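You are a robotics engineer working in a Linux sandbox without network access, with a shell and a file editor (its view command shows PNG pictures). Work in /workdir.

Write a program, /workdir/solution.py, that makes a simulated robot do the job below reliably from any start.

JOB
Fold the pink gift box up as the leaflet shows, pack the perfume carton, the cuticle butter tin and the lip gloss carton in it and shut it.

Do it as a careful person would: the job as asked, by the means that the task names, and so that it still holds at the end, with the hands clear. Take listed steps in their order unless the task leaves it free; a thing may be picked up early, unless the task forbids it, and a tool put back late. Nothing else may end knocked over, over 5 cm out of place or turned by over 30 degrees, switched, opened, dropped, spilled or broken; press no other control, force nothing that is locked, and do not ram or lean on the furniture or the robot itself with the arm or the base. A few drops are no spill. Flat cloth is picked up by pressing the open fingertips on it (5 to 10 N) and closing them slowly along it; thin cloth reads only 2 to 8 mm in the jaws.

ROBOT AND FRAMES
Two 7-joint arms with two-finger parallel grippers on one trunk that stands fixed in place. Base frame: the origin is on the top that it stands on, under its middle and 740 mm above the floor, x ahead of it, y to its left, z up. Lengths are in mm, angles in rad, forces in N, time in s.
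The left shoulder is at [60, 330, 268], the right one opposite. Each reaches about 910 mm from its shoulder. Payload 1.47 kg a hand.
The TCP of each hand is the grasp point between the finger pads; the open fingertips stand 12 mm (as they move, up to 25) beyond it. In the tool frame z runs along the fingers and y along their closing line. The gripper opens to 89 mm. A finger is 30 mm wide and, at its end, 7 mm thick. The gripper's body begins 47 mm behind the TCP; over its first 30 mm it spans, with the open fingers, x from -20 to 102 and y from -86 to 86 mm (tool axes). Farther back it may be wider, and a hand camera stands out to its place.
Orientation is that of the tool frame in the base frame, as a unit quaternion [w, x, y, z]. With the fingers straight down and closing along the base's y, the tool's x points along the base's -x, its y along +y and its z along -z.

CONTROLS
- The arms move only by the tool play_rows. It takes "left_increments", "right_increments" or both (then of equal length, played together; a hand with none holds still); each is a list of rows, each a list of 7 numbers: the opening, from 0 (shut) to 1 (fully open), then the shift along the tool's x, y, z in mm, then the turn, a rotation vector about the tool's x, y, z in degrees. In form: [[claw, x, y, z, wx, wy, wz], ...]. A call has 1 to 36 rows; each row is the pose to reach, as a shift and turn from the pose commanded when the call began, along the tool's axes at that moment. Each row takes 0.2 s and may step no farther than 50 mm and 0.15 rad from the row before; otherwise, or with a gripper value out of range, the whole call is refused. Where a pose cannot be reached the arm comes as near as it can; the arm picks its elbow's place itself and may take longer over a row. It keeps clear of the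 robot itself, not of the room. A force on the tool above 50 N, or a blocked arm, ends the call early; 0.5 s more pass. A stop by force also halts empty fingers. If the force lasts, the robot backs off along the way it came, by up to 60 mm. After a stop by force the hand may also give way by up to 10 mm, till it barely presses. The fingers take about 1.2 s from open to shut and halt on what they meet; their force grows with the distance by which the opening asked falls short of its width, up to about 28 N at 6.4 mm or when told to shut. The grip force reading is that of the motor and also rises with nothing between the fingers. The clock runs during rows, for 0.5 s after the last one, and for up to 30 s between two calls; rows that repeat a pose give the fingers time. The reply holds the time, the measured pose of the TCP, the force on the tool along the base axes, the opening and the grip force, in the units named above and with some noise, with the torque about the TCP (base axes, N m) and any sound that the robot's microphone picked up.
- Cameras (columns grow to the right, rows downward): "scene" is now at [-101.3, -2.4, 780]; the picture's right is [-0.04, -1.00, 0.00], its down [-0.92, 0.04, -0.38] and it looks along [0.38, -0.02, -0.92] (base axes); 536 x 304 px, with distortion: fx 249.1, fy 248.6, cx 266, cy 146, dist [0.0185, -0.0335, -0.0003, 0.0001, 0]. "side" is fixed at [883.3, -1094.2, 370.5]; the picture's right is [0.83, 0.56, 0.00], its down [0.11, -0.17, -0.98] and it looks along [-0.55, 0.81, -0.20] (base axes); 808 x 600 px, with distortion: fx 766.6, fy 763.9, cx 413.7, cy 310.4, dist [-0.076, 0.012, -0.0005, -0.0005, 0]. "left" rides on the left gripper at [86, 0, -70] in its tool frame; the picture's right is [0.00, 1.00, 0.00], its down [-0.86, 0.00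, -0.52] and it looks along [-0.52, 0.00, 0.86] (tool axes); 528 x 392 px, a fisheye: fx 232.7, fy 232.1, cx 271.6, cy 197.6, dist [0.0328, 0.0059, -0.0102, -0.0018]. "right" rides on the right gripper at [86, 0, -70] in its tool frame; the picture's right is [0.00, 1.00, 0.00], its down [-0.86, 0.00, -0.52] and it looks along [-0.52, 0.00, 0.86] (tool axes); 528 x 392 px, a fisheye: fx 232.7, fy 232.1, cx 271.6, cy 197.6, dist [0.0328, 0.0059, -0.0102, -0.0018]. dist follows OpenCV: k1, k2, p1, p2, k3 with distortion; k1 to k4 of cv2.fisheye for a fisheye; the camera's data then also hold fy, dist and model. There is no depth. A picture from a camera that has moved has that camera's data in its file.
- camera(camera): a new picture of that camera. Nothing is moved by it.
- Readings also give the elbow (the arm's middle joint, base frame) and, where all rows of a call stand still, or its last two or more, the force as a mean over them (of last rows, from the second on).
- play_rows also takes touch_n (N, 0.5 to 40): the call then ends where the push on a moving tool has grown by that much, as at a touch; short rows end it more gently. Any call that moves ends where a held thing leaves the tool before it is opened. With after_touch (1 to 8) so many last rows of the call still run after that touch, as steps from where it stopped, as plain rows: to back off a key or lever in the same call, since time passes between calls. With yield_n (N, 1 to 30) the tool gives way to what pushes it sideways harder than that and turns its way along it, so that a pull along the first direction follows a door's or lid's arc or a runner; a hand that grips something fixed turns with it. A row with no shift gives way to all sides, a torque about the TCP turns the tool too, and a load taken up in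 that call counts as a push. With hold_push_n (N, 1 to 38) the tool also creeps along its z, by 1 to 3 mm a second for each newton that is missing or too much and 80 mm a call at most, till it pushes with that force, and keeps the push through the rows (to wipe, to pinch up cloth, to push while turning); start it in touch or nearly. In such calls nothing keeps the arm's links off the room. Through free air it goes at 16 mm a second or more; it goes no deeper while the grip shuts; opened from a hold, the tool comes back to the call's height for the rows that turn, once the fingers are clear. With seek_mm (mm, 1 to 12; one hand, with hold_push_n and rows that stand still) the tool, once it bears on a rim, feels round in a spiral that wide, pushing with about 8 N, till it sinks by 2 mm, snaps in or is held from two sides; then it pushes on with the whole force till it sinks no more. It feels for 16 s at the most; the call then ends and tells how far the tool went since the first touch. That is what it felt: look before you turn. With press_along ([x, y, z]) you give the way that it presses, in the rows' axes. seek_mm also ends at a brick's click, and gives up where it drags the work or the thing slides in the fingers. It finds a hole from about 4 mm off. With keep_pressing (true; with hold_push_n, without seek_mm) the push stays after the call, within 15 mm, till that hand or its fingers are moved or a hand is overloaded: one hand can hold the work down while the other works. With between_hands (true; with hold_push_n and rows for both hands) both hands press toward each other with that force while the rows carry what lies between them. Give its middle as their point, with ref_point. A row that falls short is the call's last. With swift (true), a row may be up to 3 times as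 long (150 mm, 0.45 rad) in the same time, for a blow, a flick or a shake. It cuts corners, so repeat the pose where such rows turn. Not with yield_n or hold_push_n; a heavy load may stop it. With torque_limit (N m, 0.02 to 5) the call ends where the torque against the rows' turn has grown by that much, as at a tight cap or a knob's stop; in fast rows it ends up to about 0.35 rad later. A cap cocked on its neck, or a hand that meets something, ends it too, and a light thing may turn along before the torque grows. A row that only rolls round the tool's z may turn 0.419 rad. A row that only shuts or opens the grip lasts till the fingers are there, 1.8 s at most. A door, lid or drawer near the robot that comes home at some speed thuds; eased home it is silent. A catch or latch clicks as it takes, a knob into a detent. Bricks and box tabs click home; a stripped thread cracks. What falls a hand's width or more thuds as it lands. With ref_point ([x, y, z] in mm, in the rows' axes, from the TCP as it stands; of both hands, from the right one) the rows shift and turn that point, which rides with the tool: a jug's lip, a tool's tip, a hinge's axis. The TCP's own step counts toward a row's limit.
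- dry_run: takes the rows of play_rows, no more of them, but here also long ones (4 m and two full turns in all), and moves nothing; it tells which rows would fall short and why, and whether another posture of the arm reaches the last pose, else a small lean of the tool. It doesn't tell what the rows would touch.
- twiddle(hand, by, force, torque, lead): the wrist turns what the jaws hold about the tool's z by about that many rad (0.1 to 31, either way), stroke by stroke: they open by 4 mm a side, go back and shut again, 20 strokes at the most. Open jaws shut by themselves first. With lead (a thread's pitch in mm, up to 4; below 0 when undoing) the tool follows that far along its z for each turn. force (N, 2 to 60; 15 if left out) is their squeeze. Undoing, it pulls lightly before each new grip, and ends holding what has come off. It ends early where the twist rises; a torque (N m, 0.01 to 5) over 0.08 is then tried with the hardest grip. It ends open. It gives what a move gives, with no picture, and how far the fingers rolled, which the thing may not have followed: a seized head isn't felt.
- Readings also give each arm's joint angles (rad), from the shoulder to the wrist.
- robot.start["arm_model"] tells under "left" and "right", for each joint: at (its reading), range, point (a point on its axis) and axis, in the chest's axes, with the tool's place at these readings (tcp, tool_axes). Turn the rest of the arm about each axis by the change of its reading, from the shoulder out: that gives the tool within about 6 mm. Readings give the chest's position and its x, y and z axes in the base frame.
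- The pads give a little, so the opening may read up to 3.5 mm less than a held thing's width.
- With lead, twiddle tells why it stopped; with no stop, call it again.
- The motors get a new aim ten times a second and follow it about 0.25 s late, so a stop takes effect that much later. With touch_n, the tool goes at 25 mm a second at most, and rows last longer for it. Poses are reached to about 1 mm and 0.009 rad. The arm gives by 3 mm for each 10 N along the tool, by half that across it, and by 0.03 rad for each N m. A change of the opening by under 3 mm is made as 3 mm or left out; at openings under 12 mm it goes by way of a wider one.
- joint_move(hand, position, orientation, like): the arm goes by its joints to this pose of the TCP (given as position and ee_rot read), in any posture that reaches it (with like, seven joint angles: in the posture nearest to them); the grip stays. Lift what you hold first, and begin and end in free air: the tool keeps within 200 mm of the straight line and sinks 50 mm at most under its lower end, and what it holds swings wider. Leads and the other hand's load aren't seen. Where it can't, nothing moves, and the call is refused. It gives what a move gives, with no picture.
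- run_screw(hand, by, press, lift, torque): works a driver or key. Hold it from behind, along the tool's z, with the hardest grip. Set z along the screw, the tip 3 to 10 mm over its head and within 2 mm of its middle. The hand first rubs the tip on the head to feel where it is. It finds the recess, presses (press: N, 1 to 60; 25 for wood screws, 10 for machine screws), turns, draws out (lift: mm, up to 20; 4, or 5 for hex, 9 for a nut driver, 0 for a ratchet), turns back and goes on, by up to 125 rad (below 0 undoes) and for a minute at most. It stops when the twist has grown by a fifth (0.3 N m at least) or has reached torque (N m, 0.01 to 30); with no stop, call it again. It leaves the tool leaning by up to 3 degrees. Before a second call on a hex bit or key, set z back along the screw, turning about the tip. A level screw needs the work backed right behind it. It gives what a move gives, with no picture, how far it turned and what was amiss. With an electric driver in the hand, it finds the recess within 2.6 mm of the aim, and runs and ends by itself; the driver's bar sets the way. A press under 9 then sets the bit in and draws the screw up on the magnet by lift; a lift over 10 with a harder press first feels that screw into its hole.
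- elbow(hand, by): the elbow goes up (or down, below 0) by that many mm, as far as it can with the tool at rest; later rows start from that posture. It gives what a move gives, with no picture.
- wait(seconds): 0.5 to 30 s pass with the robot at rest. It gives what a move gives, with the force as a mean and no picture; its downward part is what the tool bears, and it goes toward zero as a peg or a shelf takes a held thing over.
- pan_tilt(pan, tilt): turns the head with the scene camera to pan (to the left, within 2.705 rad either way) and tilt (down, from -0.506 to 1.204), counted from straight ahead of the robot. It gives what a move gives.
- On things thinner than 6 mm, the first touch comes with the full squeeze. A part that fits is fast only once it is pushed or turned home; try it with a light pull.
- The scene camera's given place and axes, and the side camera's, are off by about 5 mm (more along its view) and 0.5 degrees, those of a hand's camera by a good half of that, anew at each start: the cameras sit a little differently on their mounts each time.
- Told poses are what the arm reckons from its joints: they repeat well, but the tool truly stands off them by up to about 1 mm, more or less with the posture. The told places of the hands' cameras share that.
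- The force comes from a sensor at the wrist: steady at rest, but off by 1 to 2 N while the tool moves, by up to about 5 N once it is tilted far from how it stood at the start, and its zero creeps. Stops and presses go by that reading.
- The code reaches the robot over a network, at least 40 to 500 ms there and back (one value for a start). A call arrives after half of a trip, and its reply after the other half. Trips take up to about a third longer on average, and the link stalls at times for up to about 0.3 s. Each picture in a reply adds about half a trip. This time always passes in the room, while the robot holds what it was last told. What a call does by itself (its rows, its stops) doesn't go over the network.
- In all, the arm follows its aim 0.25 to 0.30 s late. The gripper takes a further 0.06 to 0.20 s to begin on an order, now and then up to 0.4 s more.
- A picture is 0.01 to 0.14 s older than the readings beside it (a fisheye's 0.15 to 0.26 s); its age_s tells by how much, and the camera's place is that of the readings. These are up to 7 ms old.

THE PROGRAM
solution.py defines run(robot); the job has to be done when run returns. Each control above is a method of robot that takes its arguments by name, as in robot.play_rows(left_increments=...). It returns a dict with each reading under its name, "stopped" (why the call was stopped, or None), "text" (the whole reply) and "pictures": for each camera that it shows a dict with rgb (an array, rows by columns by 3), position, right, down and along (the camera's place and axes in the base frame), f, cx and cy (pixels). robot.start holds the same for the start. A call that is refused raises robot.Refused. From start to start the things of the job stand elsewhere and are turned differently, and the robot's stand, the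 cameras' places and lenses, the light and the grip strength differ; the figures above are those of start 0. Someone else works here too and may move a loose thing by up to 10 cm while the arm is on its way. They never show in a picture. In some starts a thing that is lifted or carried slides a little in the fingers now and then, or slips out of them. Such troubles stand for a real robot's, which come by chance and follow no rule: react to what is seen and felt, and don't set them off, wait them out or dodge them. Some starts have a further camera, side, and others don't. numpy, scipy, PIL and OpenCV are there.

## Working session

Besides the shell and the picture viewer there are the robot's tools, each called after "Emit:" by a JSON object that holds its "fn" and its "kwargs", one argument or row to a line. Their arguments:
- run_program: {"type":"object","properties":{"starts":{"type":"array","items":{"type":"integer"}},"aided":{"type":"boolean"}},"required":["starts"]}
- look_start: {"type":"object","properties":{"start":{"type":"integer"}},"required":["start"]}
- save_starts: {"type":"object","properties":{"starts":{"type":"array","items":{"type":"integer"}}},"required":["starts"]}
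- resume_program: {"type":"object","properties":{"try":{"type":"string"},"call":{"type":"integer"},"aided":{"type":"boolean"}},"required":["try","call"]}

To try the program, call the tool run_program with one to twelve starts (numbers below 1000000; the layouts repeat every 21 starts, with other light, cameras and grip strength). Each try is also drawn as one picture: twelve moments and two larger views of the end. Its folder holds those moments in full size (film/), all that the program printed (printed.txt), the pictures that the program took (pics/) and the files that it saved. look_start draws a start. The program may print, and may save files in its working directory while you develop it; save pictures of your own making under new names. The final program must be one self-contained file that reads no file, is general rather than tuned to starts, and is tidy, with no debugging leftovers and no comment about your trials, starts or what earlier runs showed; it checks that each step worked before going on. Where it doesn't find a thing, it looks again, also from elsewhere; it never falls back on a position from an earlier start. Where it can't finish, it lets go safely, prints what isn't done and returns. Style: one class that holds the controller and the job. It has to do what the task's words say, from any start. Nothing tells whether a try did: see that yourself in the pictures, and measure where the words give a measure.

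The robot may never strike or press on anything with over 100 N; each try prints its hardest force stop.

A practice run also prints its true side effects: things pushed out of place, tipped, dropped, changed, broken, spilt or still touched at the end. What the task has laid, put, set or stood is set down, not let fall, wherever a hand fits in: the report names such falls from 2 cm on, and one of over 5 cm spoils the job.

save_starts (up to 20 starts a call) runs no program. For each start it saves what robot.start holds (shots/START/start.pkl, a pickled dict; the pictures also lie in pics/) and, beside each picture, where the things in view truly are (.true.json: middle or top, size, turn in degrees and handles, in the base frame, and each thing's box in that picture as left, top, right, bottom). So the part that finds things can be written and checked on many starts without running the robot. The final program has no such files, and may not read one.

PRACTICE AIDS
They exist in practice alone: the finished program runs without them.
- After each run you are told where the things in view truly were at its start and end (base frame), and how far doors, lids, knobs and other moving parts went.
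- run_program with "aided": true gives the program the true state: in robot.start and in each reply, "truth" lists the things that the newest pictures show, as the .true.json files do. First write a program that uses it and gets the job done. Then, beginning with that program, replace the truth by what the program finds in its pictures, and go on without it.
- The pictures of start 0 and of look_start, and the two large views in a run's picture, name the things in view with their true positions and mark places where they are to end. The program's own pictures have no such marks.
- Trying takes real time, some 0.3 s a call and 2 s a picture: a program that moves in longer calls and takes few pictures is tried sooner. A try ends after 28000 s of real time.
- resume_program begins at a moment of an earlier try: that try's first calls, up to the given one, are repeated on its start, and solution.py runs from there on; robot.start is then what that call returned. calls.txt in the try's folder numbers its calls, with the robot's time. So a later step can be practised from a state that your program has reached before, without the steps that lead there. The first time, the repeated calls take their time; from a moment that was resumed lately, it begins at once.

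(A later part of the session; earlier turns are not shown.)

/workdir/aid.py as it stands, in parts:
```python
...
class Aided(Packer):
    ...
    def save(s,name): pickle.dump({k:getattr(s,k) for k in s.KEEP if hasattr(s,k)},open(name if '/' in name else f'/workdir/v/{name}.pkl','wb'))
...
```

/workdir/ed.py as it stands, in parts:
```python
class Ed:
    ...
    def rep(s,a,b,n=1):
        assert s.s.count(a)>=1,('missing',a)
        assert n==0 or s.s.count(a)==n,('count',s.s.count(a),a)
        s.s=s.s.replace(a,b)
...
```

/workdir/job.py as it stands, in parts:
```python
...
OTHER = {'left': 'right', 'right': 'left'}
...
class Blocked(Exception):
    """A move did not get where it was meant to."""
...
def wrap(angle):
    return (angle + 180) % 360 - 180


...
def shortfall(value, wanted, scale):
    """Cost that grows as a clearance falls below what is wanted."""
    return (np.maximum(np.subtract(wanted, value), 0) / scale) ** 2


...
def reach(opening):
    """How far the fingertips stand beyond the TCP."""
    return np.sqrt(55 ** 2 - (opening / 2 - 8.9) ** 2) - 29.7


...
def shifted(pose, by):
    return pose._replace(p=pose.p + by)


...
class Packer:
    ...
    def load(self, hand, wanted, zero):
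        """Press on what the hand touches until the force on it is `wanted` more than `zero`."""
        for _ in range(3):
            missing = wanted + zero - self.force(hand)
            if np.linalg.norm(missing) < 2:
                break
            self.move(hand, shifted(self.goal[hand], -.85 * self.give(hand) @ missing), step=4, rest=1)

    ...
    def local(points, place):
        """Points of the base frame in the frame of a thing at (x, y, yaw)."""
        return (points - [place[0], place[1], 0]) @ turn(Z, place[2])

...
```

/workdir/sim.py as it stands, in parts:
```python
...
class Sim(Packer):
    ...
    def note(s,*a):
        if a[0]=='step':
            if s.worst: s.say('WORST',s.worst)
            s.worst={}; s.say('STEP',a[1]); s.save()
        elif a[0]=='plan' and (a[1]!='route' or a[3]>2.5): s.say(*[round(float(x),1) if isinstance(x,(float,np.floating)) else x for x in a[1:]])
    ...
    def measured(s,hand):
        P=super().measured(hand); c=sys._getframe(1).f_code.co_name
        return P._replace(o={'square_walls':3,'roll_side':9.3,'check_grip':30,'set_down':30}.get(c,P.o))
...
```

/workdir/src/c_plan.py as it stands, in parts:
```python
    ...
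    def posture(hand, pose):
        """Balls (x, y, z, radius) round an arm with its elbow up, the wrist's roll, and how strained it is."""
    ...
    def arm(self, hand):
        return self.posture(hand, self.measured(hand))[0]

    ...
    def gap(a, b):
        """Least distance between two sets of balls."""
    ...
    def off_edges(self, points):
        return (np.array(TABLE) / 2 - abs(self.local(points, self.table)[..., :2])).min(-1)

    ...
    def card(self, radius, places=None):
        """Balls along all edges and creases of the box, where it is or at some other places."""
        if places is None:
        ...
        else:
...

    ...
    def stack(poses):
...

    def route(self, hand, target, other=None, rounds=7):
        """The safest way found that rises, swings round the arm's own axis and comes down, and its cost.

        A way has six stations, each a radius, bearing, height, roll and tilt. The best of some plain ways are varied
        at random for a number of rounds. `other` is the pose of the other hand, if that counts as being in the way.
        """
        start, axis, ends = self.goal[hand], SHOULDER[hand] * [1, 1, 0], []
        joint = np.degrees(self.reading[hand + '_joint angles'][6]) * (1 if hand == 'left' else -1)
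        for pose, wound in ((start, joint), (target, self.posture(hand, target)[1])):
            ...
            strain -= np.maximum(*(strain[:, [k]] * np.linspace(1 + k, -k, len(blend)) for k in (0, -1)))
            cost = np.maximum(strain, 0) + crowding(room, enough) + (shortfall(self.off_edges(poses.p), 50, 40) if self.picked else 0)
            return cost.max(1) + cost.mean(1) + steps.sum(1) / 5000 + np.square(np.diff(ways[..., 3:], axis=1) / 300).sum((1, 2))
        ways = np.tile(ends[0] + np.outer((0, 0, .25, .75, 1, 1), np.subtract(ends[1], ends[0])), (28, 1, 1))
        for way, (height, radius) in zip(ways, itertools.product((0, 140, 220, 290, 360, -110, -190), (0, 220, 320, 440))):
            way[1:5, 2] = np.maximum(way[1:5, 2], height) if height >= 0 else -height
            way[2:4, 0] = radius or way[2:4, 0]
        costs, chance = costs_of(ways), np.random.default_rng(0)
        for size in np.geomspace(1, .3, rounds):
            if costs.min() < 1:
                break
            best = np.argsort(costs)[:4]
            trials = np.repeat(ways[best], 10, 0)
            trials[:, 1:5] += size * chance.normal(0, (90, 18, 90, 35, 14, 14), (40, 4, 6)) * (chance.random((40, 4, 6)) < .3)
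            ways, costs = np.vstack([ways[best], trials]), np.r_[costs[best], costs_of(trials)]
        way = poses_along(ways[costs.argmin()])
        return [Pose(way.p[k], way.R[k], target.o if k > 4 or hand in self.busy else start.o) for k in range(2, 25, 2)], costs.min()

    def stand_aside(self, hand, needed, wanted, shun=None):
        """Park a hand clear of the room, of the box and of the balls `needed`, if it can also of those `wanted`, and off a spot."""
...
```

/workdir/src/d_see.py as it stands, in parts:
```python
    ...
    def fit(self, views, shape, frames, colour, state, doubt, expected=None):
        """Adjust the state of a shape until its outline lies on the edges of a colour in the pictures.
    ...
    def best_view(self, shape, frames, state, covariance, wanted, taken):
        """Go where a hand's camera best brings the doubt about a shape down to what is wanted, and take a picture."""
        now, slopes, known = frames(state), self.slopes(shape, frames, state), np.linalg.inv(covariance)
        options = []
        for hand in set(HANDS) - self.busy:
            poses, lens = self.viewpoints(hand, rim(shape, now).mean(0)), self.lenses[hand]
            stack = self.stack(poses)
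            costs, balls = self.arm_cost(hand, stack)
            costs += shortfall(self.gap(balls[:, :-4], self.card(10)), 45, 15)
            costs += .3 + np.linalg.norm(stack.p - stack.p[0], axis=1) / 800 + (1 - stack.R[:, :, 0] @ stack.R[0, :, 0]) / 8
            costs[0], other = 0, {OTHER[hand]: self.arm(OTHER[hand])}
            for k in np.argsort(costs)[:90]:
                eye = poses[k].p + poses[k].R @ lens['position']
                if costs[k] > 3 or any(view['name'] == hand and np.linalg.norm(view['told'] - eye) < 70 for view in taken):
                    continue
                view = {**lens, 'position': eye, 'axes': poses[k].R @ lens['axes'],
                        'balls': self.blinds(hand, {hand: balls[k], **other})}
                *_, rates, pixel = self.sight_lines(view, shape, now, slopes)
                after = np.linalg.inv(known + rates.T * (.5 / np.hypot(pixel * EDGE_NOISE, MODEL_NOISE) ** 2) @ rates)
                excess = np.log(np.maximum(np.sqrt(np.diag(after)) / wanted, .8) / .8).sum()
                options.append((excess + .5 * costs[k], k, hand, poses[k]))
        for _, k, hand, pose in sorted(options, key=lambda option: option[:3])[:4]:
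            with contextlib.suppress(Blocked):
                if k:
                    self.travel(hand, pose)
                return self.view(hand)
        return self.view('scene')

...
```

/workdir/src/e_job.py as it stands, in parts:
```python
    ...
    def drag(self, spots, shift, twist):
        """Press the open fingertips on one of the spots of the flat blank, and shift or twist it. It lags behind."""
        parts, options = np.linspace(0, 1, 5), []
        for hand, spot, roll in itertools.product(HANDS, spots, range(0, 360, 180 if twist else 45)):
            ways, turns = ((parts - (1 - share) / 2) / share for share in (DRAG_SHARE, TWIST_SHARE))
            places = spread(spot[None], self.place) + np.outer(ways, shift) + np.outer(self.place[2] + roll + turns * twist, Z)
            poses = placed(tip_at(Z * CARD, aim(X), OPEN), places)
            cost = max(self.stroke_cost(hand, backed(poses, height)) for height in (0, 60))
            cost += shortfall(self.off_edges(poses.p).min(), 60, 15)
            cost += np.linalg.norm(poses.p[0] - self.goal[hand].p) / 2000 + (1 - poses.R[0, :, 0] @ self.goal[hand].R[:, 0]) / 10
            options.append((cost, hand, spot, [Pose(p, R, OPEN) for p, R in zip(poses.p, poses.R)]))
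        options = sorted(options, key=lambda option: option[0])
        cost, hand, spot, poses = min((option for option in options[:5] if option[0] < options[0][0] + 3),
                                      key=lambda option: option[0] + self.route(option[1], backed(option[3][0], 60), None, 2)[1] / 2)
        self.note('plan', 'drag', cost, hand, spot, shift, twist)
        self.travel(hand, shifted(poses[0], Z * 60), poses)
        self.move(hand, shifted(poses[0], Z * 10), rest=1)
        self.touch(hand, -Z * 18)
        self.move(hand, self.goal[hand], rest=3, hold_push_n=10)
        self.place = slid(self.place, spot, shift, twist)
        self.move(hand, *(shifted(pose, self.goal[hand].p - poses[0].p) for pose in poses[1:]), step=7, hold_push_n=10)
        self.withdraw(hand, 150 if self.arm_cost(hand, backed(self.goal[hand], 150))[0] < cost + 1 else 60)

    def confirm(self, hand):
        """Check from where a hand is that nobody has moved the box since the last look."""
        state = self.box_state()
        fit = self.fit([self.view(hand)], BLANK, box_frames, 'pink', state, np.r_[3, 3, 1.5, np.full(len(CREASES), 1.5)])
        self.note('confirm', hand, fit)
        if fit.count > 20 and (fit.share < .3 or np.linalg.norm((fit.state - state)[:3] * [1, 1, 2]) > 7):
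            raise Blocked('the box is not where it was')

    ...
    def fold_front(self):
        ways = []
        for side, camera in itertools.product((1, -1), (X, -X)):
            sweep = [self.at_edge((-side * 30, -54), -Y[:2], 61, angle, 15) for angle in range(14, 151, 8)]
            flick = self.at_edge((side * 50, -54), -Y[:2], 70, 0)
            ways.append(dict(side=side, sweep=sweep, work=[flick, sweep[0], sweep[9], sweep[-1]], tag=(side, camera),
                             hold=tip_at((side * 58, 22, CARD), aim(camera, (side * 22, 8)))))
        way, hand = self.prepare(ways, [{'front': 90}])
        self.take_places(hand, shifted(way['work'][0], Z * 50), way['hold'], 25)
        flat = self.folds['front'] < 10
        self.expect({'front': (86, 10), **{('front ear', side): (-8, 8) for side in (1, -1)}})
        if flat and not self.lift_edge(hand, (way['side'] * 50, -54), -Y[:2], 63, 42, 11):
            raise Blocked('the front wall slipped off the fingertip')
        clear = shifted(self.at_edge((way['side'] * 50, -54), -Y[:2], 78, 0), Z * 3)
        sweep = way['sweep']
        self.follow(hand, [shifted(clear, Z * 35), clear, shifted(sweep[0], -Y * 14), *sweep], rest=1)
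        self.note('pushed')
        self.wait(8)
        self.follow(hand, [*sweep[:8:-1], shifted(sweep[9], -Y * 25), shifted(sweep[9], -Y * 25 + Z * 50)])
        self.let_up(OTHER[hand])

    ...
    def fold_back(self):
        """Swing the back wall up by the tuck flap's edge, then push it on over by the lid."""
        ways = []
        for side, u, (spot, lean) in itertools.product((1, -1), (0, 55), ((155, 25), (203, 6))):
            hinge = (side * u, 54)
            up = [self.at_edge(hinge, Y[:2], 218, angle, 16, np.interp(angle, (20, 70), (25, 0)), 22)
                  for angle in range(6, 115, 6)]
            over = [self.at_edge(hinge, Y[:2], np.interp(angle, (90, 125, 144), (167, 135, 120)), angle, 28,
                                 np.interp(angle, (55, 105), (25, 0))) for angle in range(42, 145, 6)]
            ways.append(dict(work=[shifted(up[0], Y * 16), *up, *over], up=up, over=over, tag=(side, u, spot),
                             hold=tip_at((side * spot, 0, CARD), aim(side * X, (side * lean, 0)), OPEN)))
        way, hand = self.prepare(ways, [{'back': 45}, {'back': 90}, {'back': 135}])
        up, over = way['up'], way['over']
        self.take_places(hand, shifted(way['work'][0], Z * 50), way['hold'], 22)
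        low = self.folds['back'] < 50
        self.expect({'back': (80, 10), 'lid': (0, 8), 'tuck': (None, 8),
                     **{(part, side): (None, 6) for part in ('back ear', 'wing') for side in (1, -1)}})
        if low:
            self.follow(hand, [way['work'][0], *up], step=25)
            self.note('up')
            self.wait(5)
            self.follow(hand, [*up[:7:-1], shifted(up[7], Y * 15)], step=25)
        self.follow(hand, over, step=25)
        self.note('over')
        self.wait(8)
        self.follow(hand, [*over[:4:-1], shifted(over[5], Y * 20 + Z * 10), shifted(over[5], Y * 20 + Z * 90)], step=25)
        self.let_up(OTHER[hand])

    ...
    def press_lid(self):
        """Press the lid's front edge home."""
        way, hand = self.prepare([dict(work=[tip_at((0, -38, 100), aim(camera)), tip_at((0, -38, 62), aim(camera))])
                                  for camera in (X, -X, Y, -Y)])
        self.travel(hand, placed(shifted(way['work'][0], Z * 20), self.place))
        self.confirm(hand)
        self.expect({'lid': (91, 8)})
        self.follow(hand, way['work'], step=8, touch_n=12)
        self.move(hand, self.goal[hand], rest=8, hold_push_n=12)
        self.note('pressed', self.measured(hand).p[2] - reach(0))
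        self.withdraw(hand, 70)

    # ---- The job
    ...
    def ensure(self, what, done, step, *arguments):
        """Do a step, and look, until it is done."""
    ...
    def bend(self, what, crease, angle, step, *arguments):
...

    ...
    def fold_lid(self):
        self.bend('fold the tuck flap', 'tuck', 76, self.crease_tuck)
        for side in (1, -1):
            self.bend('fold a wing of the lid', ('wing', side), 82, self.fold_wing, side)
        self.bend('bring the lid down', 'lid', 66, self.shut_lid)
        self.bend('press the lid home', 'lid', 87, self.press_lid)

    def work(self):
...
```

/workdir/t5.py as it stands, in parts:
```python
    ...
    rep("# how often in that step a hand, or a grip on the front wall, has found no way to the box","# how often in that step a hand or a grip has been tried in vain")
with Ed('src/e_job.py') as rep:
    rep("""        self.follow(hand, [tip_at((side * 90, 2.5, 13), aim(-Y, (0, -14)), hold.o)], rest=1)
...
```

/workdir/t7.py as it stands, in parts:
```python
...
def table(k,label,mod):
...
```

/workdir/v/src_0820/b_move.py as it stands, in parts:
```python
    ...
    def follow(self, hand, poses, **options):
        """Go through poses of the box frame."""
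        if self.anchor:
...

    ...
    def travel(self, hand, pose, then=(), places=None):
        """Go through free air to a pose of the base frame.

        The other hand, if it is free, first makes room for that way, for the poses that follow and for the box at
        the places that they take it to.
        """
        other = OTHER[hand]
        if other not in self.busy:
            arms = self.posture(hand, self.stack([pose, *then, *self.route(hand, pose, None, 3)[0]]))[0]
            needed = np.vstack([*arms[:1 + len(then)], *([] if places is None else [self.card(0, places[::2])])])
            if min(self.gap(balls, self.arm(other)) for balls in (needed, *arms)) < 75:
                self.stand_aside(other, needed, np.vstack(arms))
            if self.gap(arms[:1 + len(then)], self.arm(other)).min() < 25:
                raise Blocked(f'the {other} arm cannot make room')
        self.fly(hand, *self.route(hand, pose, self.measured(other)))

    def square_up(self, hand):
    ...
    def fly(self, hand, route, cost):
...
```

```bash
cd /workdir && export OMP_NUM_THREADS=1 && cp -r src v/src_1010 && cat > e1.py <<'E'
from ed import Ed
with Ed('src/e_job.py') as rep:
    rep("""            self.follow(hand, [way['work'][0], *up], step=25)
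""","""            self.follow(hand, [way['work'][0]] * 4 + [up[0], *up], step=25)  # It pauses, so as not to cut the corner.
""")
    rep("[shifted(clear, Z * 35), clear, shifted(sweep[0], -Y * 14), *sweep]","[shifted(clear, Z * 35), clear, clear, shifted(sweep[0], -Y * 14), *sweep]")
    rep("""        if fit.count > 20 and (fit.share < .3 or np.linalg.norm((fit.state - state)[:3] * [1, 1, 2]) > 7):
            raise""","""        moved = fit.count > 30 and (fit.share < .3 or np.linalg.norm((fit.state - state)[:3] * [1, 1, 2]) > 7)
        if moved and self.tried['alarm'] < 2:  # After two looks that found it in place, this one picture is the one at fault.
            self.tried['alarm'] += 1
            raise""")
    rep("""            cost += shortfall(self.off_edges(poses.p).min(), 60, 15)
""","""            cost += shortfall(self.off_edges(poses.p).min(), 60, 15) + 2 * self.tried[hand]
""")
    rep("""        self.travel(hand, shifted(poses[0], Z * 60), poses)
""","""        self.tried[hand] += 1
        self.travel(hand, shifted(poses[0], Z * 60), poses)
        self.tried[hand] -= 1
""")
    rep("""        self.note('pressed', self.measured(hand).p[2] - reach(0))
""","""        self.note('pressed', self.measured(hand).p[2] - reach(0))
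        self.tried['home'] += self.measured(hand).p[2] - reach(0) < 66
""")
    rep("""        self.bend('press the lid home', 'lid', 87, self.press_lid)
""","""        self.ensure('press the lid home', lambda: self.tried['home'] and self.folds['lid'] > 80, self.press_lid)
""")
with Ed('src/c_plan.py') as rep:
    rep("other=None, rounds=7):","other=None, rounds=35):")
    rep("""        for size in np.geomspace(1, .3, rounds):
            if costs.min() < 1:
""","""        for count, size in enumerate(np.resize(np.geomspace(1, .3, min(rounds, 7)), rounds)):
            if costs.min() < 1 + count // 7 * .4:
""")
with Ed('src/b_move.py') as rep:
    rep("""        if other not in self.busy:
            arms = self.posture(hand, self.stack([pose, *then, *self.route(hand, pose, None, 3)[0]]))[0]
            needed = np.vstack([*arms[:1 + len(then)], *([] if places is None else [self.card(0, places[::2])])])
            if min(self.gap(balls, self.arm(other)) for balls in (needed, *arms)) < 75:
                self.stand_aside(other, needed, np.vstack(arms))
            if self.gap(arms[:1 + len(then)], self.arm(other)).min() < 25:
                raise Blocked(f'the {other} arm cannot make room')
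        self.fly(hand, *self.route(hand, pose, self.measured(other)))
""","""        for last in (False, True):
            clear = other in self.busy
            if not clear:
                arms = self.posture(hand, self.stack([pose, *then, *self.route(hand, pose, None, 3)[0]]))[0]
                needed = np.vstack([*arms[:1 + len(then)], *([] if places is None else [self.card(0, places[::2])])])
                if min(self.gap(balls, self.arm(other)) for balls in (needed, *arms)) < 75:
                    self.stand_aside(other, needed, np.vstack(arms))
                clear = self.gap(arms[:1 + len(then)], self.arm(other)).min() > 25
            route, cost = self.route(hand, pose, self.measured(other)) if clear else (None, np.inf)
            if last or cost < 4:
                return self.fly(hand, route, cost)
            # The arms are in each other's way, so this one backs off first.
            self.stand_aside(hand, *[self.arm(other)] * 2, shun=self.measured(other).p)
""")
with Ed('src/d_see.py') as rep:
    rep("""            costs[0], other = 0, {OTHER[hand]: self.arm(OTHER[hand])}
""","""            other = {OTHER[hand]: self.arm(OTHER[hand])}
            costs += np.minimum(shortfall(self.gap(balls, other[OTHER[hand]]), 75, 50), 1)
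            costs[0] = 0
""")
E
python e1.py && python build.py && cat sim.py && awk -F'[# ]' '$2>=620 && $2<=700' runs/083_start82/full.txt | grep -E "carry|^#[0-9]+ \[[0-9/]*\] [0-9.]+ (left|right)|look" | cut -c1-160
```

```text
"""kinematic dry run of the whole job: python sim.py k [k..]  -> v/sim/k.txt, states v/sim/k_NNNN.pkl"""
import sys,time,json,os,traceback
from offline import *
import job
from kin import Arm
np.set_printoptions(precision=0,suppress=True,linewidth=200)
os.makedirs('/workdir/v/sim',exist_ok=True)
class Fake:
    class Refused(Exception): pass
    def __init__(s,st):
        s.start=st; s.arm={h:Arm(st,h) for h in HANDS}; s.q={h:np.array(st[h+'_joint angles']) for h in HANDS}; s.o={h:OPEN for h in HANDS}; s.t=0; s.watch=None
        s.cmd={h:s.arm[h].fk(s.q[h])[:2] for h in HANDS}
    def reply(s,text=''):
        r=dict(text=text,stopped=None,t=s.t)
        for h in HANDS:
            p,R,P,A=s.arm[h].fk(s.q[h]); x,y,z,w=Rotation.from_matrix(R).as_quat()
            r.update({h+'_position':p,h+'_ee_rot':[w,x,y,z],h+'_opening':s.o[h],h+'_gripper_force':20*(s.o[h]<1),h+'_wrist_force':np.zeros(3),h+'_joint angles':s.q[h].tolist()})
        return r
    def play_rows(s,left_increments=None,right_increments=None,**o):
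        h,rows=('left',left_increments) if left_increments else ('right',right_increments); p0,R0=s.cmd[h]; text=''
        for k,r in enumerate(rows):
            p,R=p0+R0@r[1:4],R0@Rotation.from_rotvec(np.radians(r[4:])).as_matrix(); s.o[h]=r[0]*OPEN
            s.q[h],e=s.arm[h].ik(p,R,s.q[h],it=6); s.cmd[h]=(p,R); s.t+=.2
            if k%2==0 or k==len(rows)-1: s.watch(h)
            if e>4: text='out of reach'; s.cmd[h]=s.arm[h].fk(s.q[h])[:2]; break
        s.t+=.8; return s.reply(text)
    def wait(s,seconds): s.t+=seconds; return s.reply()
    def joint_move(s,hand,position,orientation,like):
        s.q[hand],e=s.arm[hand].ik(*s.cmd[hand],like,rest=lambda q:np.array(like)-q); s.t+=2; return s.reply()
def caller():
    f=sys._getframe(2); return f.f_code.co_name
class Sim(Packer):
    def __init__(s,k,seed=0):
        st=pickle.load(open(f'/workdir/shots/{k}/start.pkl','rb')); s.k=k; s.n=0; s.out=open(f'/workdir/v/sim/{k}.txt','w'); s.t0=time.process_time()
        super().__init__(Fake(st)); s.robot.watch=s.watch; s.reading=s.robot.reply(); s.goal={h:s.measured(h) for h in HANDS}; s.rng=np.random.default_rng(seed); s.worst={}; s.flip=0
        T=json.load(open(f'/workdir/shots/{k}/pics/000_scene.true.json'))['things']
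        for c in HANDS: T+=json.load(open(f'/workdir/shots/{k}/pics/000_{c}.true.json'))['things']
        s.items={t['name']:(0,np.r_[t['centre'][:2],t['yaw']]) for t in T if t['name'] in PRESENTS}
    def say(s,*a): print(f'#{s.n} [{s.robot.t:.0f}/{time.process_time()-s.t0:.0f}]',*a,file=s.out,flush=True)
    def call(s,c,**a): s.n+=1; return super().call(c,**a)
    def true_balls(s,h):
        p,R,P,A=s.robot.arm[h].fk(s.robot.q[h]); b=s.posture(h,Pose(p,R,s.robot.o[h]))[0]; sh,el,wr=SHOULDER[h],P[3],P[4]; hub=p-R[:,2]*WRIST_BACK
        sg=1 if h=='left' else -1; fore,up=unit(wr-el),unit(el-sh); left=np.array([-np.sin(s.robot.q[h][0]),np.cos(s.robot.q[h][0]),0]); left=unit(job.cross(Z,wr-sh))
        o4,o2,i6=[sg*a*np.sign(a@left) for a in (A[3],A[1],-A[5])]; i6=-abs(1)*sg*A[5]*np.sign(A[5]@left)
        b[16:32+1,:3]=[wr,(wr+hub)/2,wr+60*i6,wr-70*fore+55*i6,*[el+fore*d for d in (80,145,210,280)],el,el+80*o4,el+65*o4+70*fore,*[sh+up*d for d in (110,175,240)],sh-80*o2,sh-65*o2+80*up,sh][:17]
        return b
    def watch(s,h):
        b=s.true_balls(h); c=s.clearances(h,b); g=s.gap(b[13:],o:=s.true_balls(OTHER[h])); g=min(g,s.gap(b,o[13:]))
        for n,v,lim in zip(('wall','leaf','post','own','arm'),(*c[:4],g),(0,5,0,22,30)):
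            if v<lim and v<s.worst.get(h[0]+n,(999,))[0]: s.worst[h[0]+n]=(int(v),s.n,*[round(float(s.robot.q[x][2]),1) for x in HANDS])
    def note(s,*a):
        if a[0]=='step':
            if s.worst: s.say('WORST',s.worst)
            s.worst={}; s.say('STEP',a[1]); s.save()
        elif a[0]=='plan' and (a[1]!='route' or a[3]>2.5): s.say(*[round(float(x),1) if isinstance(x,(float,np.floating)) else x for x in a[1:]])
    KEEP='place folds table leaflet tray goal n doubts presents hints packing_sides busy locked creased clicks caution picked items reading shunned mount_doubt'.split()
    def save(s): pickle.dump({**{k:getattr(s,k) for k in s.KEEP},'robot':{k:getattr(s.robot,k) for k in ('q','o','cmd','t')}},open(f'/workdir/v/sim/{s.k}_{s.n:04d}.pkl','wb'))
    def load_state(s,n):
        D=pickle.load(open(f'/workdir/v/sim/{s.k}_{n:04d}.pkl','rb')); s.robot.__dict__.update(D.pop('robot')); s.__dict__.update(D)
    def view(s,camera,picture=None):
        if picture: return super().view(camera,picture)
        s.n+=1; s.robot.t+=.5; balls=s.blinds(camera,{h:s.arm(h) for h in HANDS})
        if camera=='scene': return super().view(camera,s.robot.start['pictures']['scene'])
        L,P=s.lenses[camera],s.measured(camera); ax=P.R@L['axes']; eye=P.p+P.R@L['position']
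        return {**L,'position':eye,'told':eye,'axes':ax,'right':ax[:,0],'down':ax[:,1],'along':ax[:,2],'balls':balls}
    def scan_creases(s,views,state,*a): return state
    def fit(s,views,shape,frames,colour,state,doubt,expected=None):
        known=np.linalg.inv(block_diag(np.diag(np.square(doubt)),s.mount_doubt)); now,sl=frames(state),s.slopes(shape,frames,state); n=0
        for v in views:
            *_,rates,pixel=s.sight_lines(v,shape,now,sl); known=known+rates.T*(.6/np.hypot(pixel*EDGE_NOISE,MODEL_NOISE)**2)@rates; n+=len(pixel)
        return Fit(state,s.mounts,np.linalg.inv(known),.8,.8,n)
    def survey(s):
        for n,v in ENV[s.k].items(): setattr(s,n,v[0] if n=='table' else v)
        for j,n in enumerate(PRESENTS): s.items.setdefault(n,(0,np.r_[spread(np.array([[(j-1)*75,0,0]]),s.tray)[0,:2],s.tray[2]+90]))
        s.look(calibrate=True)
    def where(s,name):
        inside,p=s.items[name]; return np.r_[spread(p[None]*[1,1,0],s.place)[0,:2],p[2]+s.place[2]] if inside else p
    def sight(s,name,view,centre,distance,share=0):
        p=s.where(name); ok=np.linalg.norm((p-centre)[:2])<distance and in_sight(view,np.array([[*p[:2],22]]))[0]
        if ok and s.items[name][0]: ok=not covers(BLANK,box_frames(s.box_state()),view['position'],np.array([[*p[:2],22]])-view['position'],.98)[0]
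        if ok: s.presents[name]=p
        return ok
    def pack(s,name):
        super().pack(name); u,v=PRESENTS[name].way[-1][:2]; s.items[name]=(1,np.array([u*s.packing_sides[0],v,90.]))
    def drag(s,spots,shift,twist):
        before=s.place; super().drag(spots,shift,twist); s.place=s.place+(s.place-before)*s.rng.uniform(-.25,.15)+s.rng.normal(0,(2,2,1))
    def move(s,hand,*poses,**o):
        if 'touch_n' in o and sys._getframe(1).f_code.co_name in('touch','pick_up','set_down'):
            g=s.goal[hand]; e=poses[0] if len(poses)>1 else g._replace(p=g.p+(poses[-1].p-g.p)*.5); super().move(hand,e); return 'touch'
        return super().move(hand,*poses,**o)
    def load(s,*a): s.n+=1
    def force(s,hand): s.flip+=10; return np.array([0,0,s.flip])
    def lift_edge(s,*a): super().lift_edge(*a); return True
    def measured(s,hand):
        P=super().measured(hand); c=sys._getframe(1).f_code.co_name
        return P._replace(o={'square_walls':3,'roll_side':9.3,'check_grip':30,'set_down':30}.get(c,P.o))
    def press(s,hand,force): super().press(hand,force); s.clicks+=2
    def shut_lid(s): super().shut_lid(); s.folds['lid']=75
    def press_lid(s): super().press_lid()
def simulate(k):
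    os.system(f'rm -f /workdir/v/sim/{k}_*.pkl'); d=Sim(k); job.print=lambda *a:d.say('PRINT',*a)
    try: d.work()
    except Exception: d.say('CRASH',traceback.format_exc()[-900:])
    d.say('END',d.worst)
if __name__=='__main__':
    for k in sys.argv[1:]: simulate(int(k))
#625 [2167/139]* look 3 0.74 [242.  60.  30.] err u-1.4 v+0.9 y+0.1 tuck=20+12 fe+=84+5 o+=0+3 i+=25-4
#625 [2168/139] 28.7 left [240.4  60.1  30.1] None
#625 [2170/141] carry 3.7 [ 240. -320.   90.]
#637 [2208/143]* look 1 0.66 [ 240. -318.   90.] err u-0.5 v+3.2 y-1.4 tuck=20+11 fe+=84+5 o+=0+4 i+=25-4
#637 [2208/143] 5.1 left [ 236.8 -318.5   88.6] None
#637 [2208/143] carry 3.0 [ 240. -320.   90.]
#648 [2238/144]* look 1 0.69 [ 241. -318.   90.] err u-0.3 v+3.6 y-1.4 tuck=20+10 fe+=84+5 o+=0+5 i+=25-4
#648 [2238/144] 5.1 left [ 237.4 -318.3   88.6] None
#648 [2239/145] carry 3.0 [ 240. -320.   90.]
#659 [2274/146]* look 1 0.69 [ 240. -319.   90.] err u+0.1 v+3.4 y-1.7 tuck=20+9 fe+=84+5 o+=0+5 i+=25-4
#659 [2274/146] 5.1 left [ 236.6 -318.9   88.3] None
#659 [2275/146] carry 3.0 [ 240. -320.   90.]
#669 [2301/148]* look 1 0.67 [ 240. -318.   90.] err u-0.2 v+3.5 y-1.7 tuck=20+8 fe+=84+5 o+=0+6 i+=25-4
#669 [2301/148] 5.1 left [ 236.5 -318.2   88.3] None
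#669 [2301/148] carry 3.0 [ 240. -320.   90.]
```

```bash
cd /workdir && ls shots/7/pics shots/18/pics shots/2/pics | head -60; cat mins.py; cat t7.py; cat t6.py
```

```text
shots/18/pics:
000_left.json
000_left.png
000_left.true.json
000_right.json
000_right.png
000_right.true.json
000_scene.json
000_scene.png
000_scene.true.json
000_side.json
000_side.png
000_side.true.json

shots/2/pics:
000_left.json
000_left.png
000_left.true.json
000_right.json
000_right.png
000_right.true.json
000_scene.json
000_scene.png
000_scene.true.json
000_side.json
000_side.png
000_side.true.json

shots/7/pics:
000_left.json
000_left.png
000_left.true.json
000_right.json
000_right.png
000_right.true.json
000_scene.json
000_scene.png
000_scene.true.json
000_side.json
000_side.png
000_side.true.json
import sys
from why import *
def ops(d):
    yield 'F',{'front':84},d.fold_front,()
    yield 'T',{'tuck':24},d.lift_tuck,()
    yield 'B',{'back':80},d.fold_back,()
    for s,(w,e) in itertools.product((1,-1),((-1,'front ear'),(1,'back ear'))): yield e[0]+'+-'[s<0],{(e,s):82},d.fold_ear,(s,w)
    for s in (-1,1):
        yield 'L',{('inner',s):26},d.lift_side,(s,)
        yield 'R',{},d.roll_side,(s,)
        d.lock(s)
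        if s<0: yield 'tip',{'lid':-13},d.tip_lid_back,()
    yield 'CT',{'tuck':88},d.crease_tuck,()
    for s in (1,-1): yield 'W',{('wing',s):89},d.fold_wing,(s,)
    yield 'S',{'lid':76},d.shut_lid,()
if __name__=='__main__':
  for k in sys.argv[1:]:
    d=make(int(k)); out=[]
    for name,res,f,a in ops(d):
        W,S,_=ways(d,f,*a); free=d.dangers()<6; c,ch=d.rate(W,S,PLACES[free],12); j=c.argmin()
        out.append(f'{name}:{c[j]:.1f}{ch[j][1][0]}{PLACES[free][j].astype(int).tolist()}n{(c<3).sum()}'.replace(' ','')); d.folds.update(res)
    print(k,*out,flush=True)
from mins import *
import job
def table(k,label,mod):
    d=make(k); mod(d); out=[]; n=Counter()
    for name,res,f,a in ops(d):
        n[name]+=1
        if name in 'FBR':
            W,S,_=ways(d,f,*a); free=d.dangers()<9; c,ch=d.rate(W,S,PLACES[free],30); j=c.argmin()
            out.append(f'{name}:{c[j]:.1f}{ch[j][1][0]}{PLACES[free][j].astype(int).tolist()}n{(c<c[j]+2).sum()}'.replace(' ',''))
        d.folds.update(res)
    print(k,label,*out,flush=True)
def leaf(dx,dy,da=0):
    def f(d): d.leaflet=d.leaflet+[dx,dy,da]
    return f
def wall(by):
    def f(d):
        old=d.off_walls; d.off_walls=lambda p: old(p)+by*(p[...,2]>380)
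    return f
def about(back,da,side=0):
    def f(d):
        c=spread(np.array([[0,96,0]]),d.leaflet)[0]; c=c+turn(Z,d.leaflet[2])@[side,back,0]; y=d.leaflet[2]+da
        d.leaflet=np.r_[(c-turn(Z,y)@[0,96,0])[:2],y]
    return f
if __name__=='__main__':
  for k in (18,7):
    for a in ((32,-21),(32,21),(40,-12),(40,12)): table(k,str(a),about(*a))
from mins import *
np.set_printoptions(precision=0,suppress=True,linewidth=200)
want=sys.argv[2].split(',')
for k in sys.argv[1].split(','):
    d=make(int(k)); n=Counter()
    for name,res,f,a in ops(d):
        n[name]+=1
        if name+str(n[name]) in want:
            W,S,_=ways(d,f,*a); free=d.dangers()<11; c,ch=d.rate(W,S,PLACES[free],40); P=PLACES[free]; done=[]
            for j in np.argsort(c)[:200]:
                if len(done)<2 and all(np.linalg.norm(P[j,:2]-q[:2])>90 or abs(wrap(P[j,2]-q[2]))>40 for q in done):
                    done.append(P[j]); print('==',k,name,P[j],end=' ')
                    import io,contextlib
                    o=io.StringIO()
                    with contextlib.redirect_stdout(o): explain(d,W,S,P[j])
                    L=o.getvalue().split('\n'); w=max(L[2:-1],key=lambda l:float(l.split('cost=')[1].split()[0])); g=min(L[2:-1],key=lambda l:int(l.split('gap (')[1].split(',')[0]))
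                    print(L[0]); print(L[1]); print(w,'mingap',g.split('gap')[1][:10])
        d.folds.update(res)
```

```bash
cd /workdir && python - <<'E'
from PIL import Image
ims=[Image.open(f'shots/{k}/pics/000_side.png').convert('RGB') for k in (7,18)]
sc=[Image.open(f'shots/{k}/pics/000_scene.png').convert('RGB') for k in (7,18)]
W=Image.new('RGB',(1616,904))
for i in range(2): W.paste(ims[i],(808*i,0)); W.paste(sc[i],(808*i,600))
W.save('v/b2.png')
E
export OMP_NUM_THREADS=1; python t6.py 7,18 F1,B1,R2 | cut -c1-210
```

```text
== 7 F [200. -20.   0.] cost 9.8 right (1, array([1., 0., 0.])) box 1.0 feet 241.0 wall 137.0 leaf 13.0 tray 293.0
 hold p=[267.   5.  26.] strain=0.0 roll=28 wall=42 leaf=74 post=151 own=285 col=271 tray=428 cost=0.1
  1 p=[ 170. -149.   27.] strain=8.0 roll=-148 wall=323 leaf=147 post=97 own=59 col=337 tray=190 cost=8.1 gap (114, 103) edge 286 mingap  (39, 41) 
== 7 F [260.  60.  45.] cost 10.0 right (-1, array([1., 0., 0.])) box 0.0 feet 254.0 wall 81.0 leaf 65.0 tray 298.0
 hold p=[195.  30.  26.] strain=0.3 roll=146 wall=32 leaf=172 post=16 own=214 col=176 tray=395 cost=1.7
  1 p=[372. -10.  27.] strain=0.0 roll=-90 wall=230 leaf=-9 post=198 own=295 col=272 tray=245 cost=8.1 gap (79, 82) edge 321 mingap  (15, 1) e
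== 7 B [140. -80. 195.] cost 7.3 right (-1, 55, 155) box 2.9 feet 173.0 wall 324.0 leaf 17.0 tray 69.0
 hold p=[295. -39.  14.] strain=0.0 roll=47 wall=55 leaf=25 post=185 own=306 col=256 tray=379 cost=0.6
  22 p=[ 236. -226.  126.] strain=3.3 roll=-70 wall=270 leaf=119 post=190 own=84 col=461 tray=202 cost=3.3 gap (158, 128) edge 352 mingap  (33, 31) 
== 7 B [200.   0. 180.] cost 26.0 right (-1, 55, 155) box 4.5 feet 241.0 wall 269.0 leaf 10.0 tray 157.0
 hold p=[360.  -0.  14.] strain=0.0 roll=31 wall=55 leaf=5 post=194 own=327 col=308 tray=437 cost=3.6
  0 p=[ 255. -304.   31.] strain=6.4 roll=-52 wall=349 leaf=64 post=202 own=82 col=519 tray=126 cost=6.5 gap (260, 232) edge 371 mingap  (2, 31) e
== 7 R [ 220. -340.   90.] cost 6.3 left None box 0.0 feet 297.0 wall 346.0 leaf 62.0 tray 57.0
 hold p=[ 226. -430.   57.] strain=0.3 roll=21 wall=327 leaf=32 post=212 own=98 col=532 tray=98 cost=0.7
  0 p=[233. -90.  83.] strain=5.1 roll=120 wall=47 leaf=68 post=99 own=197 col=191 tray=328 cost=5.2 gap (179, 230) edge 349 mingap  (22, 58) 
== 7 R [180.   0.  15.] cost 12.6 left None box 1.2 feet 213.0 wall 287.0 leaf 76.0 tray 354.0
 hold p=[ 95. -29.  57.] strain=0.9 roll=-146 wall=382 leaf=223 post=-9 own=121 col=226 tray=223 cost=12.1
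  9 p=[371.  37.  38.] strain=0.0 roll=-55 wall=38 leaf=16 post=189 own=330 col=373 tray=485 cost=1.6 gap (224, 198) edge 322 mingap  (31, 58) 
== 18 F [ 120. -180.  150.] cost 13.1 left (1, array([1., 0., 0.])) box 3.7 feet 150.0 wall 356.0 leaf 11.0 tray 6.0
 hold p=[  49. -168.   26.] strain=7.4 roll=17 wall=371 leaf=263 post=56 own=64 col=346 tray=221 cost=7.5
  0 p=[146. -35.  27.] strain=0.0 roll=136 wall=25 leaf=126 post=6 own=230 col=162 tray=347 cost=4.0 gap (99, 63) edge 260 mingap  (46, 41) 
== 18 F [100. -60.  45.] cost 16.0 left (-1, array([-1., -0., -0.])) box 0.0 feet 133.0 wall 193.0 leaf 30.0 tray 217.0
 hold p=[ 35. -90.  26.] strain=3.0 roll=85 wall=414 leaf=265 post=13 own=113 col=296 tray=224 cost=4.8
  0 p=[ 163. -194.   27.] strain=0.0 roll=33 wall=22 leaf=133 post=89 own=321 col=25 tray=169 cost=1.1 gap (11, 63) edge 277 mingap  (11, 63) 
== 18 B [ 240. -500.  255.] cost 28.8 right (-1, 0, 155) box 9.3 feet 250.0 wall 103.0 leaf 12.0 tray -7.0
 hold p=[ 281. -345.   14.] strain=0.0 roll=129 wall=36 leaf=22 post=151 own=337 col=50 tray=91 cost=1.2
  0 p=[ 534. -579.   31.] strain=0.0 roll=9 wall=14 leaf=112 post=213 own=346 col=815 tray=256 cost=0.8 gap (39, 258) edge 161 mingap  (26, 86) 
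== 18 B [ 460. -500.  165.] cost 1734.8 right (1, 55, 155) box 1.0 feet 152.0 wall 5.0 leaf 28.0 tray 33.0
 hold p=[ 305. -459.   14.] strain=16.5 roll=-113 wall=22 leaf=43 post=65 own=435 col=-54 tray=3 cost=53.4
  0 p=[ 328. -780.   31.] strain=0.0 roll=-33 wall=-93 leaf=275 post=265 own=350 col=961 tray=229 cost=1295.2 gap (-30, 232) edge 53 mingap  (-30, 232
== 18 R [ 220. -320.  105.] cost 10.7 left None box 0.2 feet 277.0 wall 359.0 leaf 76.0 tray 17.0
 hold p=[ 249. -405.   57.] strain=0.0 roll=25 wall=314 leaf=44 post=202 own=109 col=513 tray=61 cost=0.3
  9 p=[ 183. -129.   38.] strain=9.9 roll=115 wall=46 leaf=61 post=43 own=188 col=147 tray=268 cost=10.2 gap (152, 198) edge 297 mingap  (17, 58) 
== 18 R [ 280. -400.  105.] cost 17.5 left None box 0.0 feet 337.0 wall 279.0 leaf 38.0 tray 48.0
 hold p=[ 309. -485.   57.] strain=0.0 roll=34 wall=254 leaf=64 post=213 own=191 col=592 tray=90 cost=0.1
  9 p=[ 243. -209.   38.] strain=14.7 roll=167 wall=53 leaf=20 post=127 own=223 col=136 tray=200 cost=15.8 gap (140, 198) edge 357 mingap  (6, 58) e
```

View /workdir/v/b2.png

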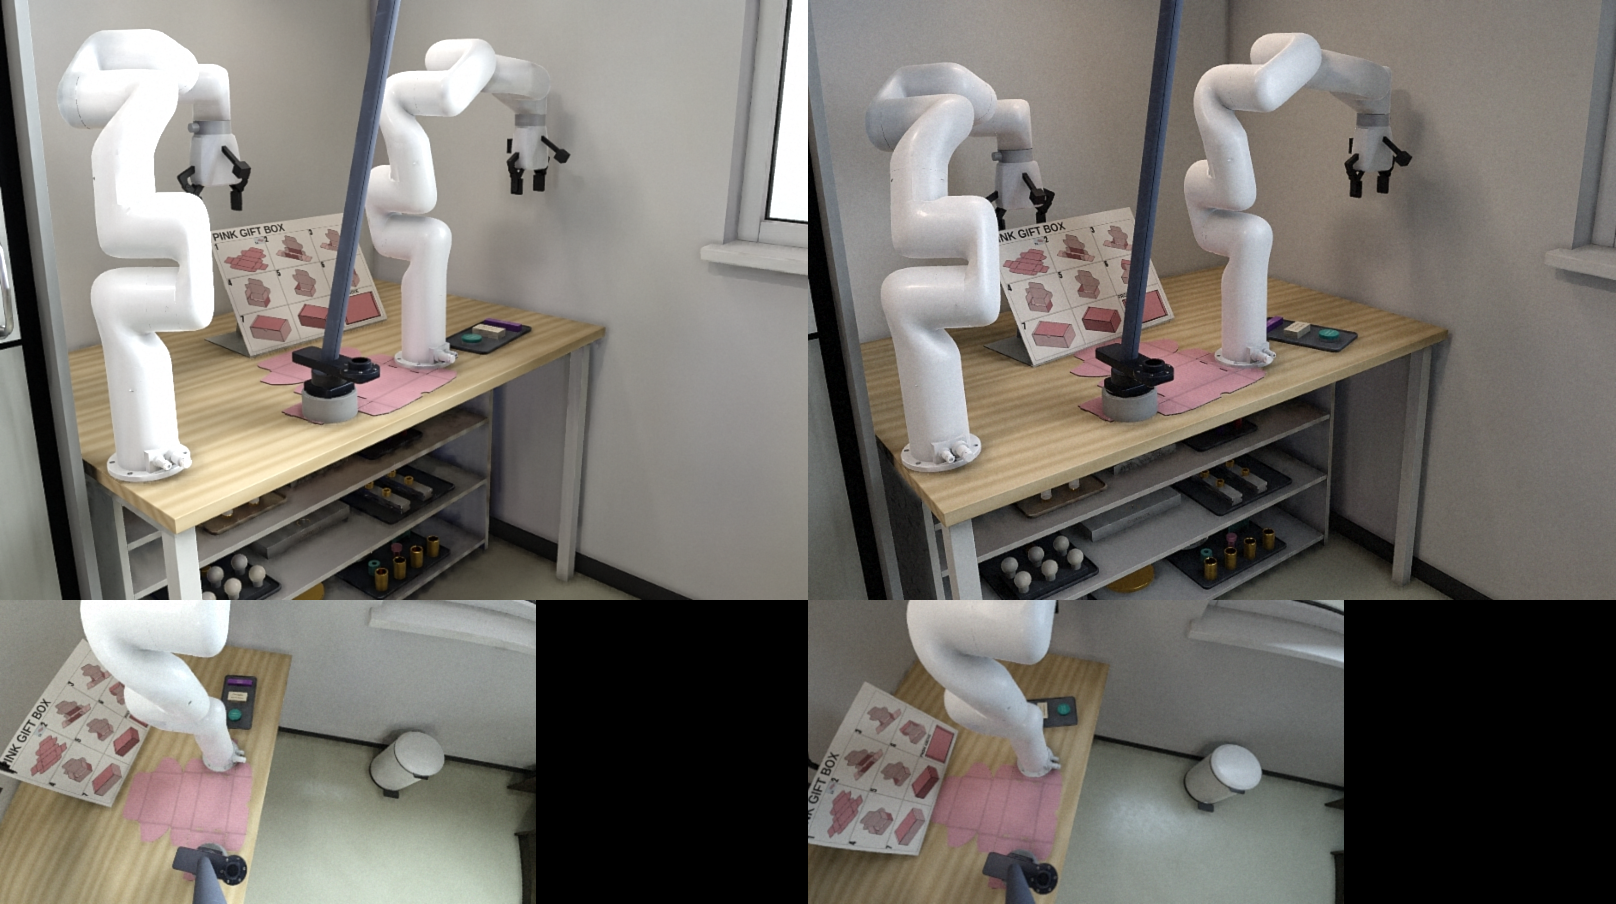

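```bash
cd /workdir && export OMP_NUM_THREADS=1 && cat > t9.py <<'E'
from t7 import *
np.set_printoptions(precision=0,suppress=True,linewidth=200)
for k in range(20): print(k,ENV[k]['table'][0].round(),ENV[k]['leaflet'].round(),ENV[k]['tray'].round(),Packer.local(ENV[k]['leaflet']*[1,1,0],ENV[k]['table'][0]).round(),wrap(ENV[k]['leaflet'][2]-ENV[k]['table'][0][2]).round())
def to(y):
    def f(d): d.leaflet=np.array([d.leaflet[0],y,270.])
    return f
for k,ys in ((18,(-400,-470,-540)),(7,(-470,-540)),(4,(-400,-500))):
    for y in ys: table(k,str(y),to(y))
E
time python t9.py; python - <<'E'
import json
for t in json.load(open('/workdir/shots/18/pics/000_side.true.json'))['things']:
    if 'leaflet' in t['name'] or 'tray' in t['name']: print(t)
E
```

```text
0 [ -46. -133.   90.] [-100. -181.   83.] [241. 230.  84.] [-48.  53.   0.] -7.0
1 [ -41. -128.   90.] [ -97. -140.   91.] [233. 241. -70.] [-12.  56.   0.] 1.0
2 [ 332. -167.  270.] [ 393. -142.  266.] [ 177. -548.    7.] [-25.  61.   0.] -4.0
3 [ 337. -166.  270.] [ 385. -170.  271.] [ 214. -550.  206.] [ 4. 47.  0.] 1.0
4 [ 335. -166.  270.] [ 393. -155.  278.] [ 212. -549.  203.] [-10.  58.   0.] 8.0
5 [ -42. -128.   90.] [-91. -31.  92.] [164. 190.  -8.] [97. 49.  0.] 2.0
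6 [-57.   8.  45.] [-89.  29.  44.] [434.  50. 232.] [-9. 38.  0.] -0.0
7 [ 288. -215.  270.] [ 343. -297.  267.] [  56. -556.  -84.] [82. 55.  0.] -3.0
8 [-97. 116.  90.] [-139.   97.   88.] [128. 495.  19.] [-19.  41.   0.] -1.0
9 [19. 76. 45.] [-77.  55.  41.] [496. 154.  25.] [-83.  53.   0.] -4.0
10 [-58.   9.  45.] [-99.  31.  51.] [381.  81. 198.] [-14.  44.   0.] 6.0
11 [ 336. -172.  270.] [ 393. -154.  270.] [ 165. -502.  185.] [-18.  57.   0.] -1.0
12 [ 337. -167.  270.] [ 369. -239.  253.] [ 108. -560.  118.] [72. 32.  0.] -17.0
13 [-90. -79.  90.] [-139.  -13.   80.] [224. 266. 270.] [66. 50.  0.] -10.0
14 [ 343. -169.  270.] [ 395. -161.  273.] [ 225. -518.  -42.] [-8. 53.  0.] 4.0
15 [ -48. -132.   90.] [ -96. -111.   98.] [121. 189. 180.] [21. 48.  0.] 7.0
16 [ 336. -170.  270.] [ 379. -251.  263.] [ 209. -542.   76.] [81. 43.  0.] -7.0
17 [-93. 118.  90.] [-136.  170.   82.] [ 85. 503. 173.] [52. 43.  0.] -8.0
18 [ 290. -223.  270.] [ 338. -169.  279.] [  82. -527.   19.] [-54.  47.   0.] 9.0
19 [ 340. -166.  270.] [ 402. -163.  271.] [ 105. -560.  -59.] [-3. 62.  0.] 1.0
18 -400 F:2.4r[260,-20,0]n5 B:5.4l[160,-140,300]n5 R:3.2r[220,-160,90]n8 R:6.7l[220,-320,75]n2
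18 -470 F:1.2r[280,-40,0]n53 B:2.2r[300,40,180]n7 R:3.1r[220,-160,90]n7 R:6.7l[220,-320,75]n2
18 -540 F:0.4l[400,-80,90]n279 B:0.8r[300,-20,180]n38 R:2.5r[280,-180,75]n11 R:1.6l[280,-280,60]n8
7 -470 F:0.8l[400,0,90]n89 B:2.0r[300,40,180]n11 R:2.5r[220,-160,90]n20 R:5.4l[220,-320,75]n6
7 -540 F:0.3l[380,-60,90]n387 B:0.5r[300,-20,180]n49 R:2.1r[280,-180,75]n32 R:1.1l[260,-320,75]n12
4 -400 F:0.3r[260,-40,15]n339 B:0.3r[220,60,195]n66 R:0.4r[240,-160,90]n49 R:0.6l[320,-100,45]n46
4 -500 F:0.0l[360,0,105]n1162 B:0.1r[220,-80,195]n191 R:0.3r[240,-160,90]n72 R:0.3l[300,-200,60]n88
{'name': 'gift box leaflet', 'centre': [434.0, -154.0, 133.0], 'size': [420.0, 193.0, 265.0], 'yaw': -81.0, 'tilt': 0, 'foot_top_z': [0.0, 265.0], 'box': [175, 207, 366, 368]}
{'name': 'present tray', 'centre': [82.0, -527.0, 5.0], 'size': [130.0, 240.0, 10.0], 'yaw': -71.0, 'tilt': 0, 'foot_top_z': [0.0, 10.0], 'box': [458, 317, 550, 352]}
real	1m18.599s
user	1m15.743s
sys	0m2.808s
```

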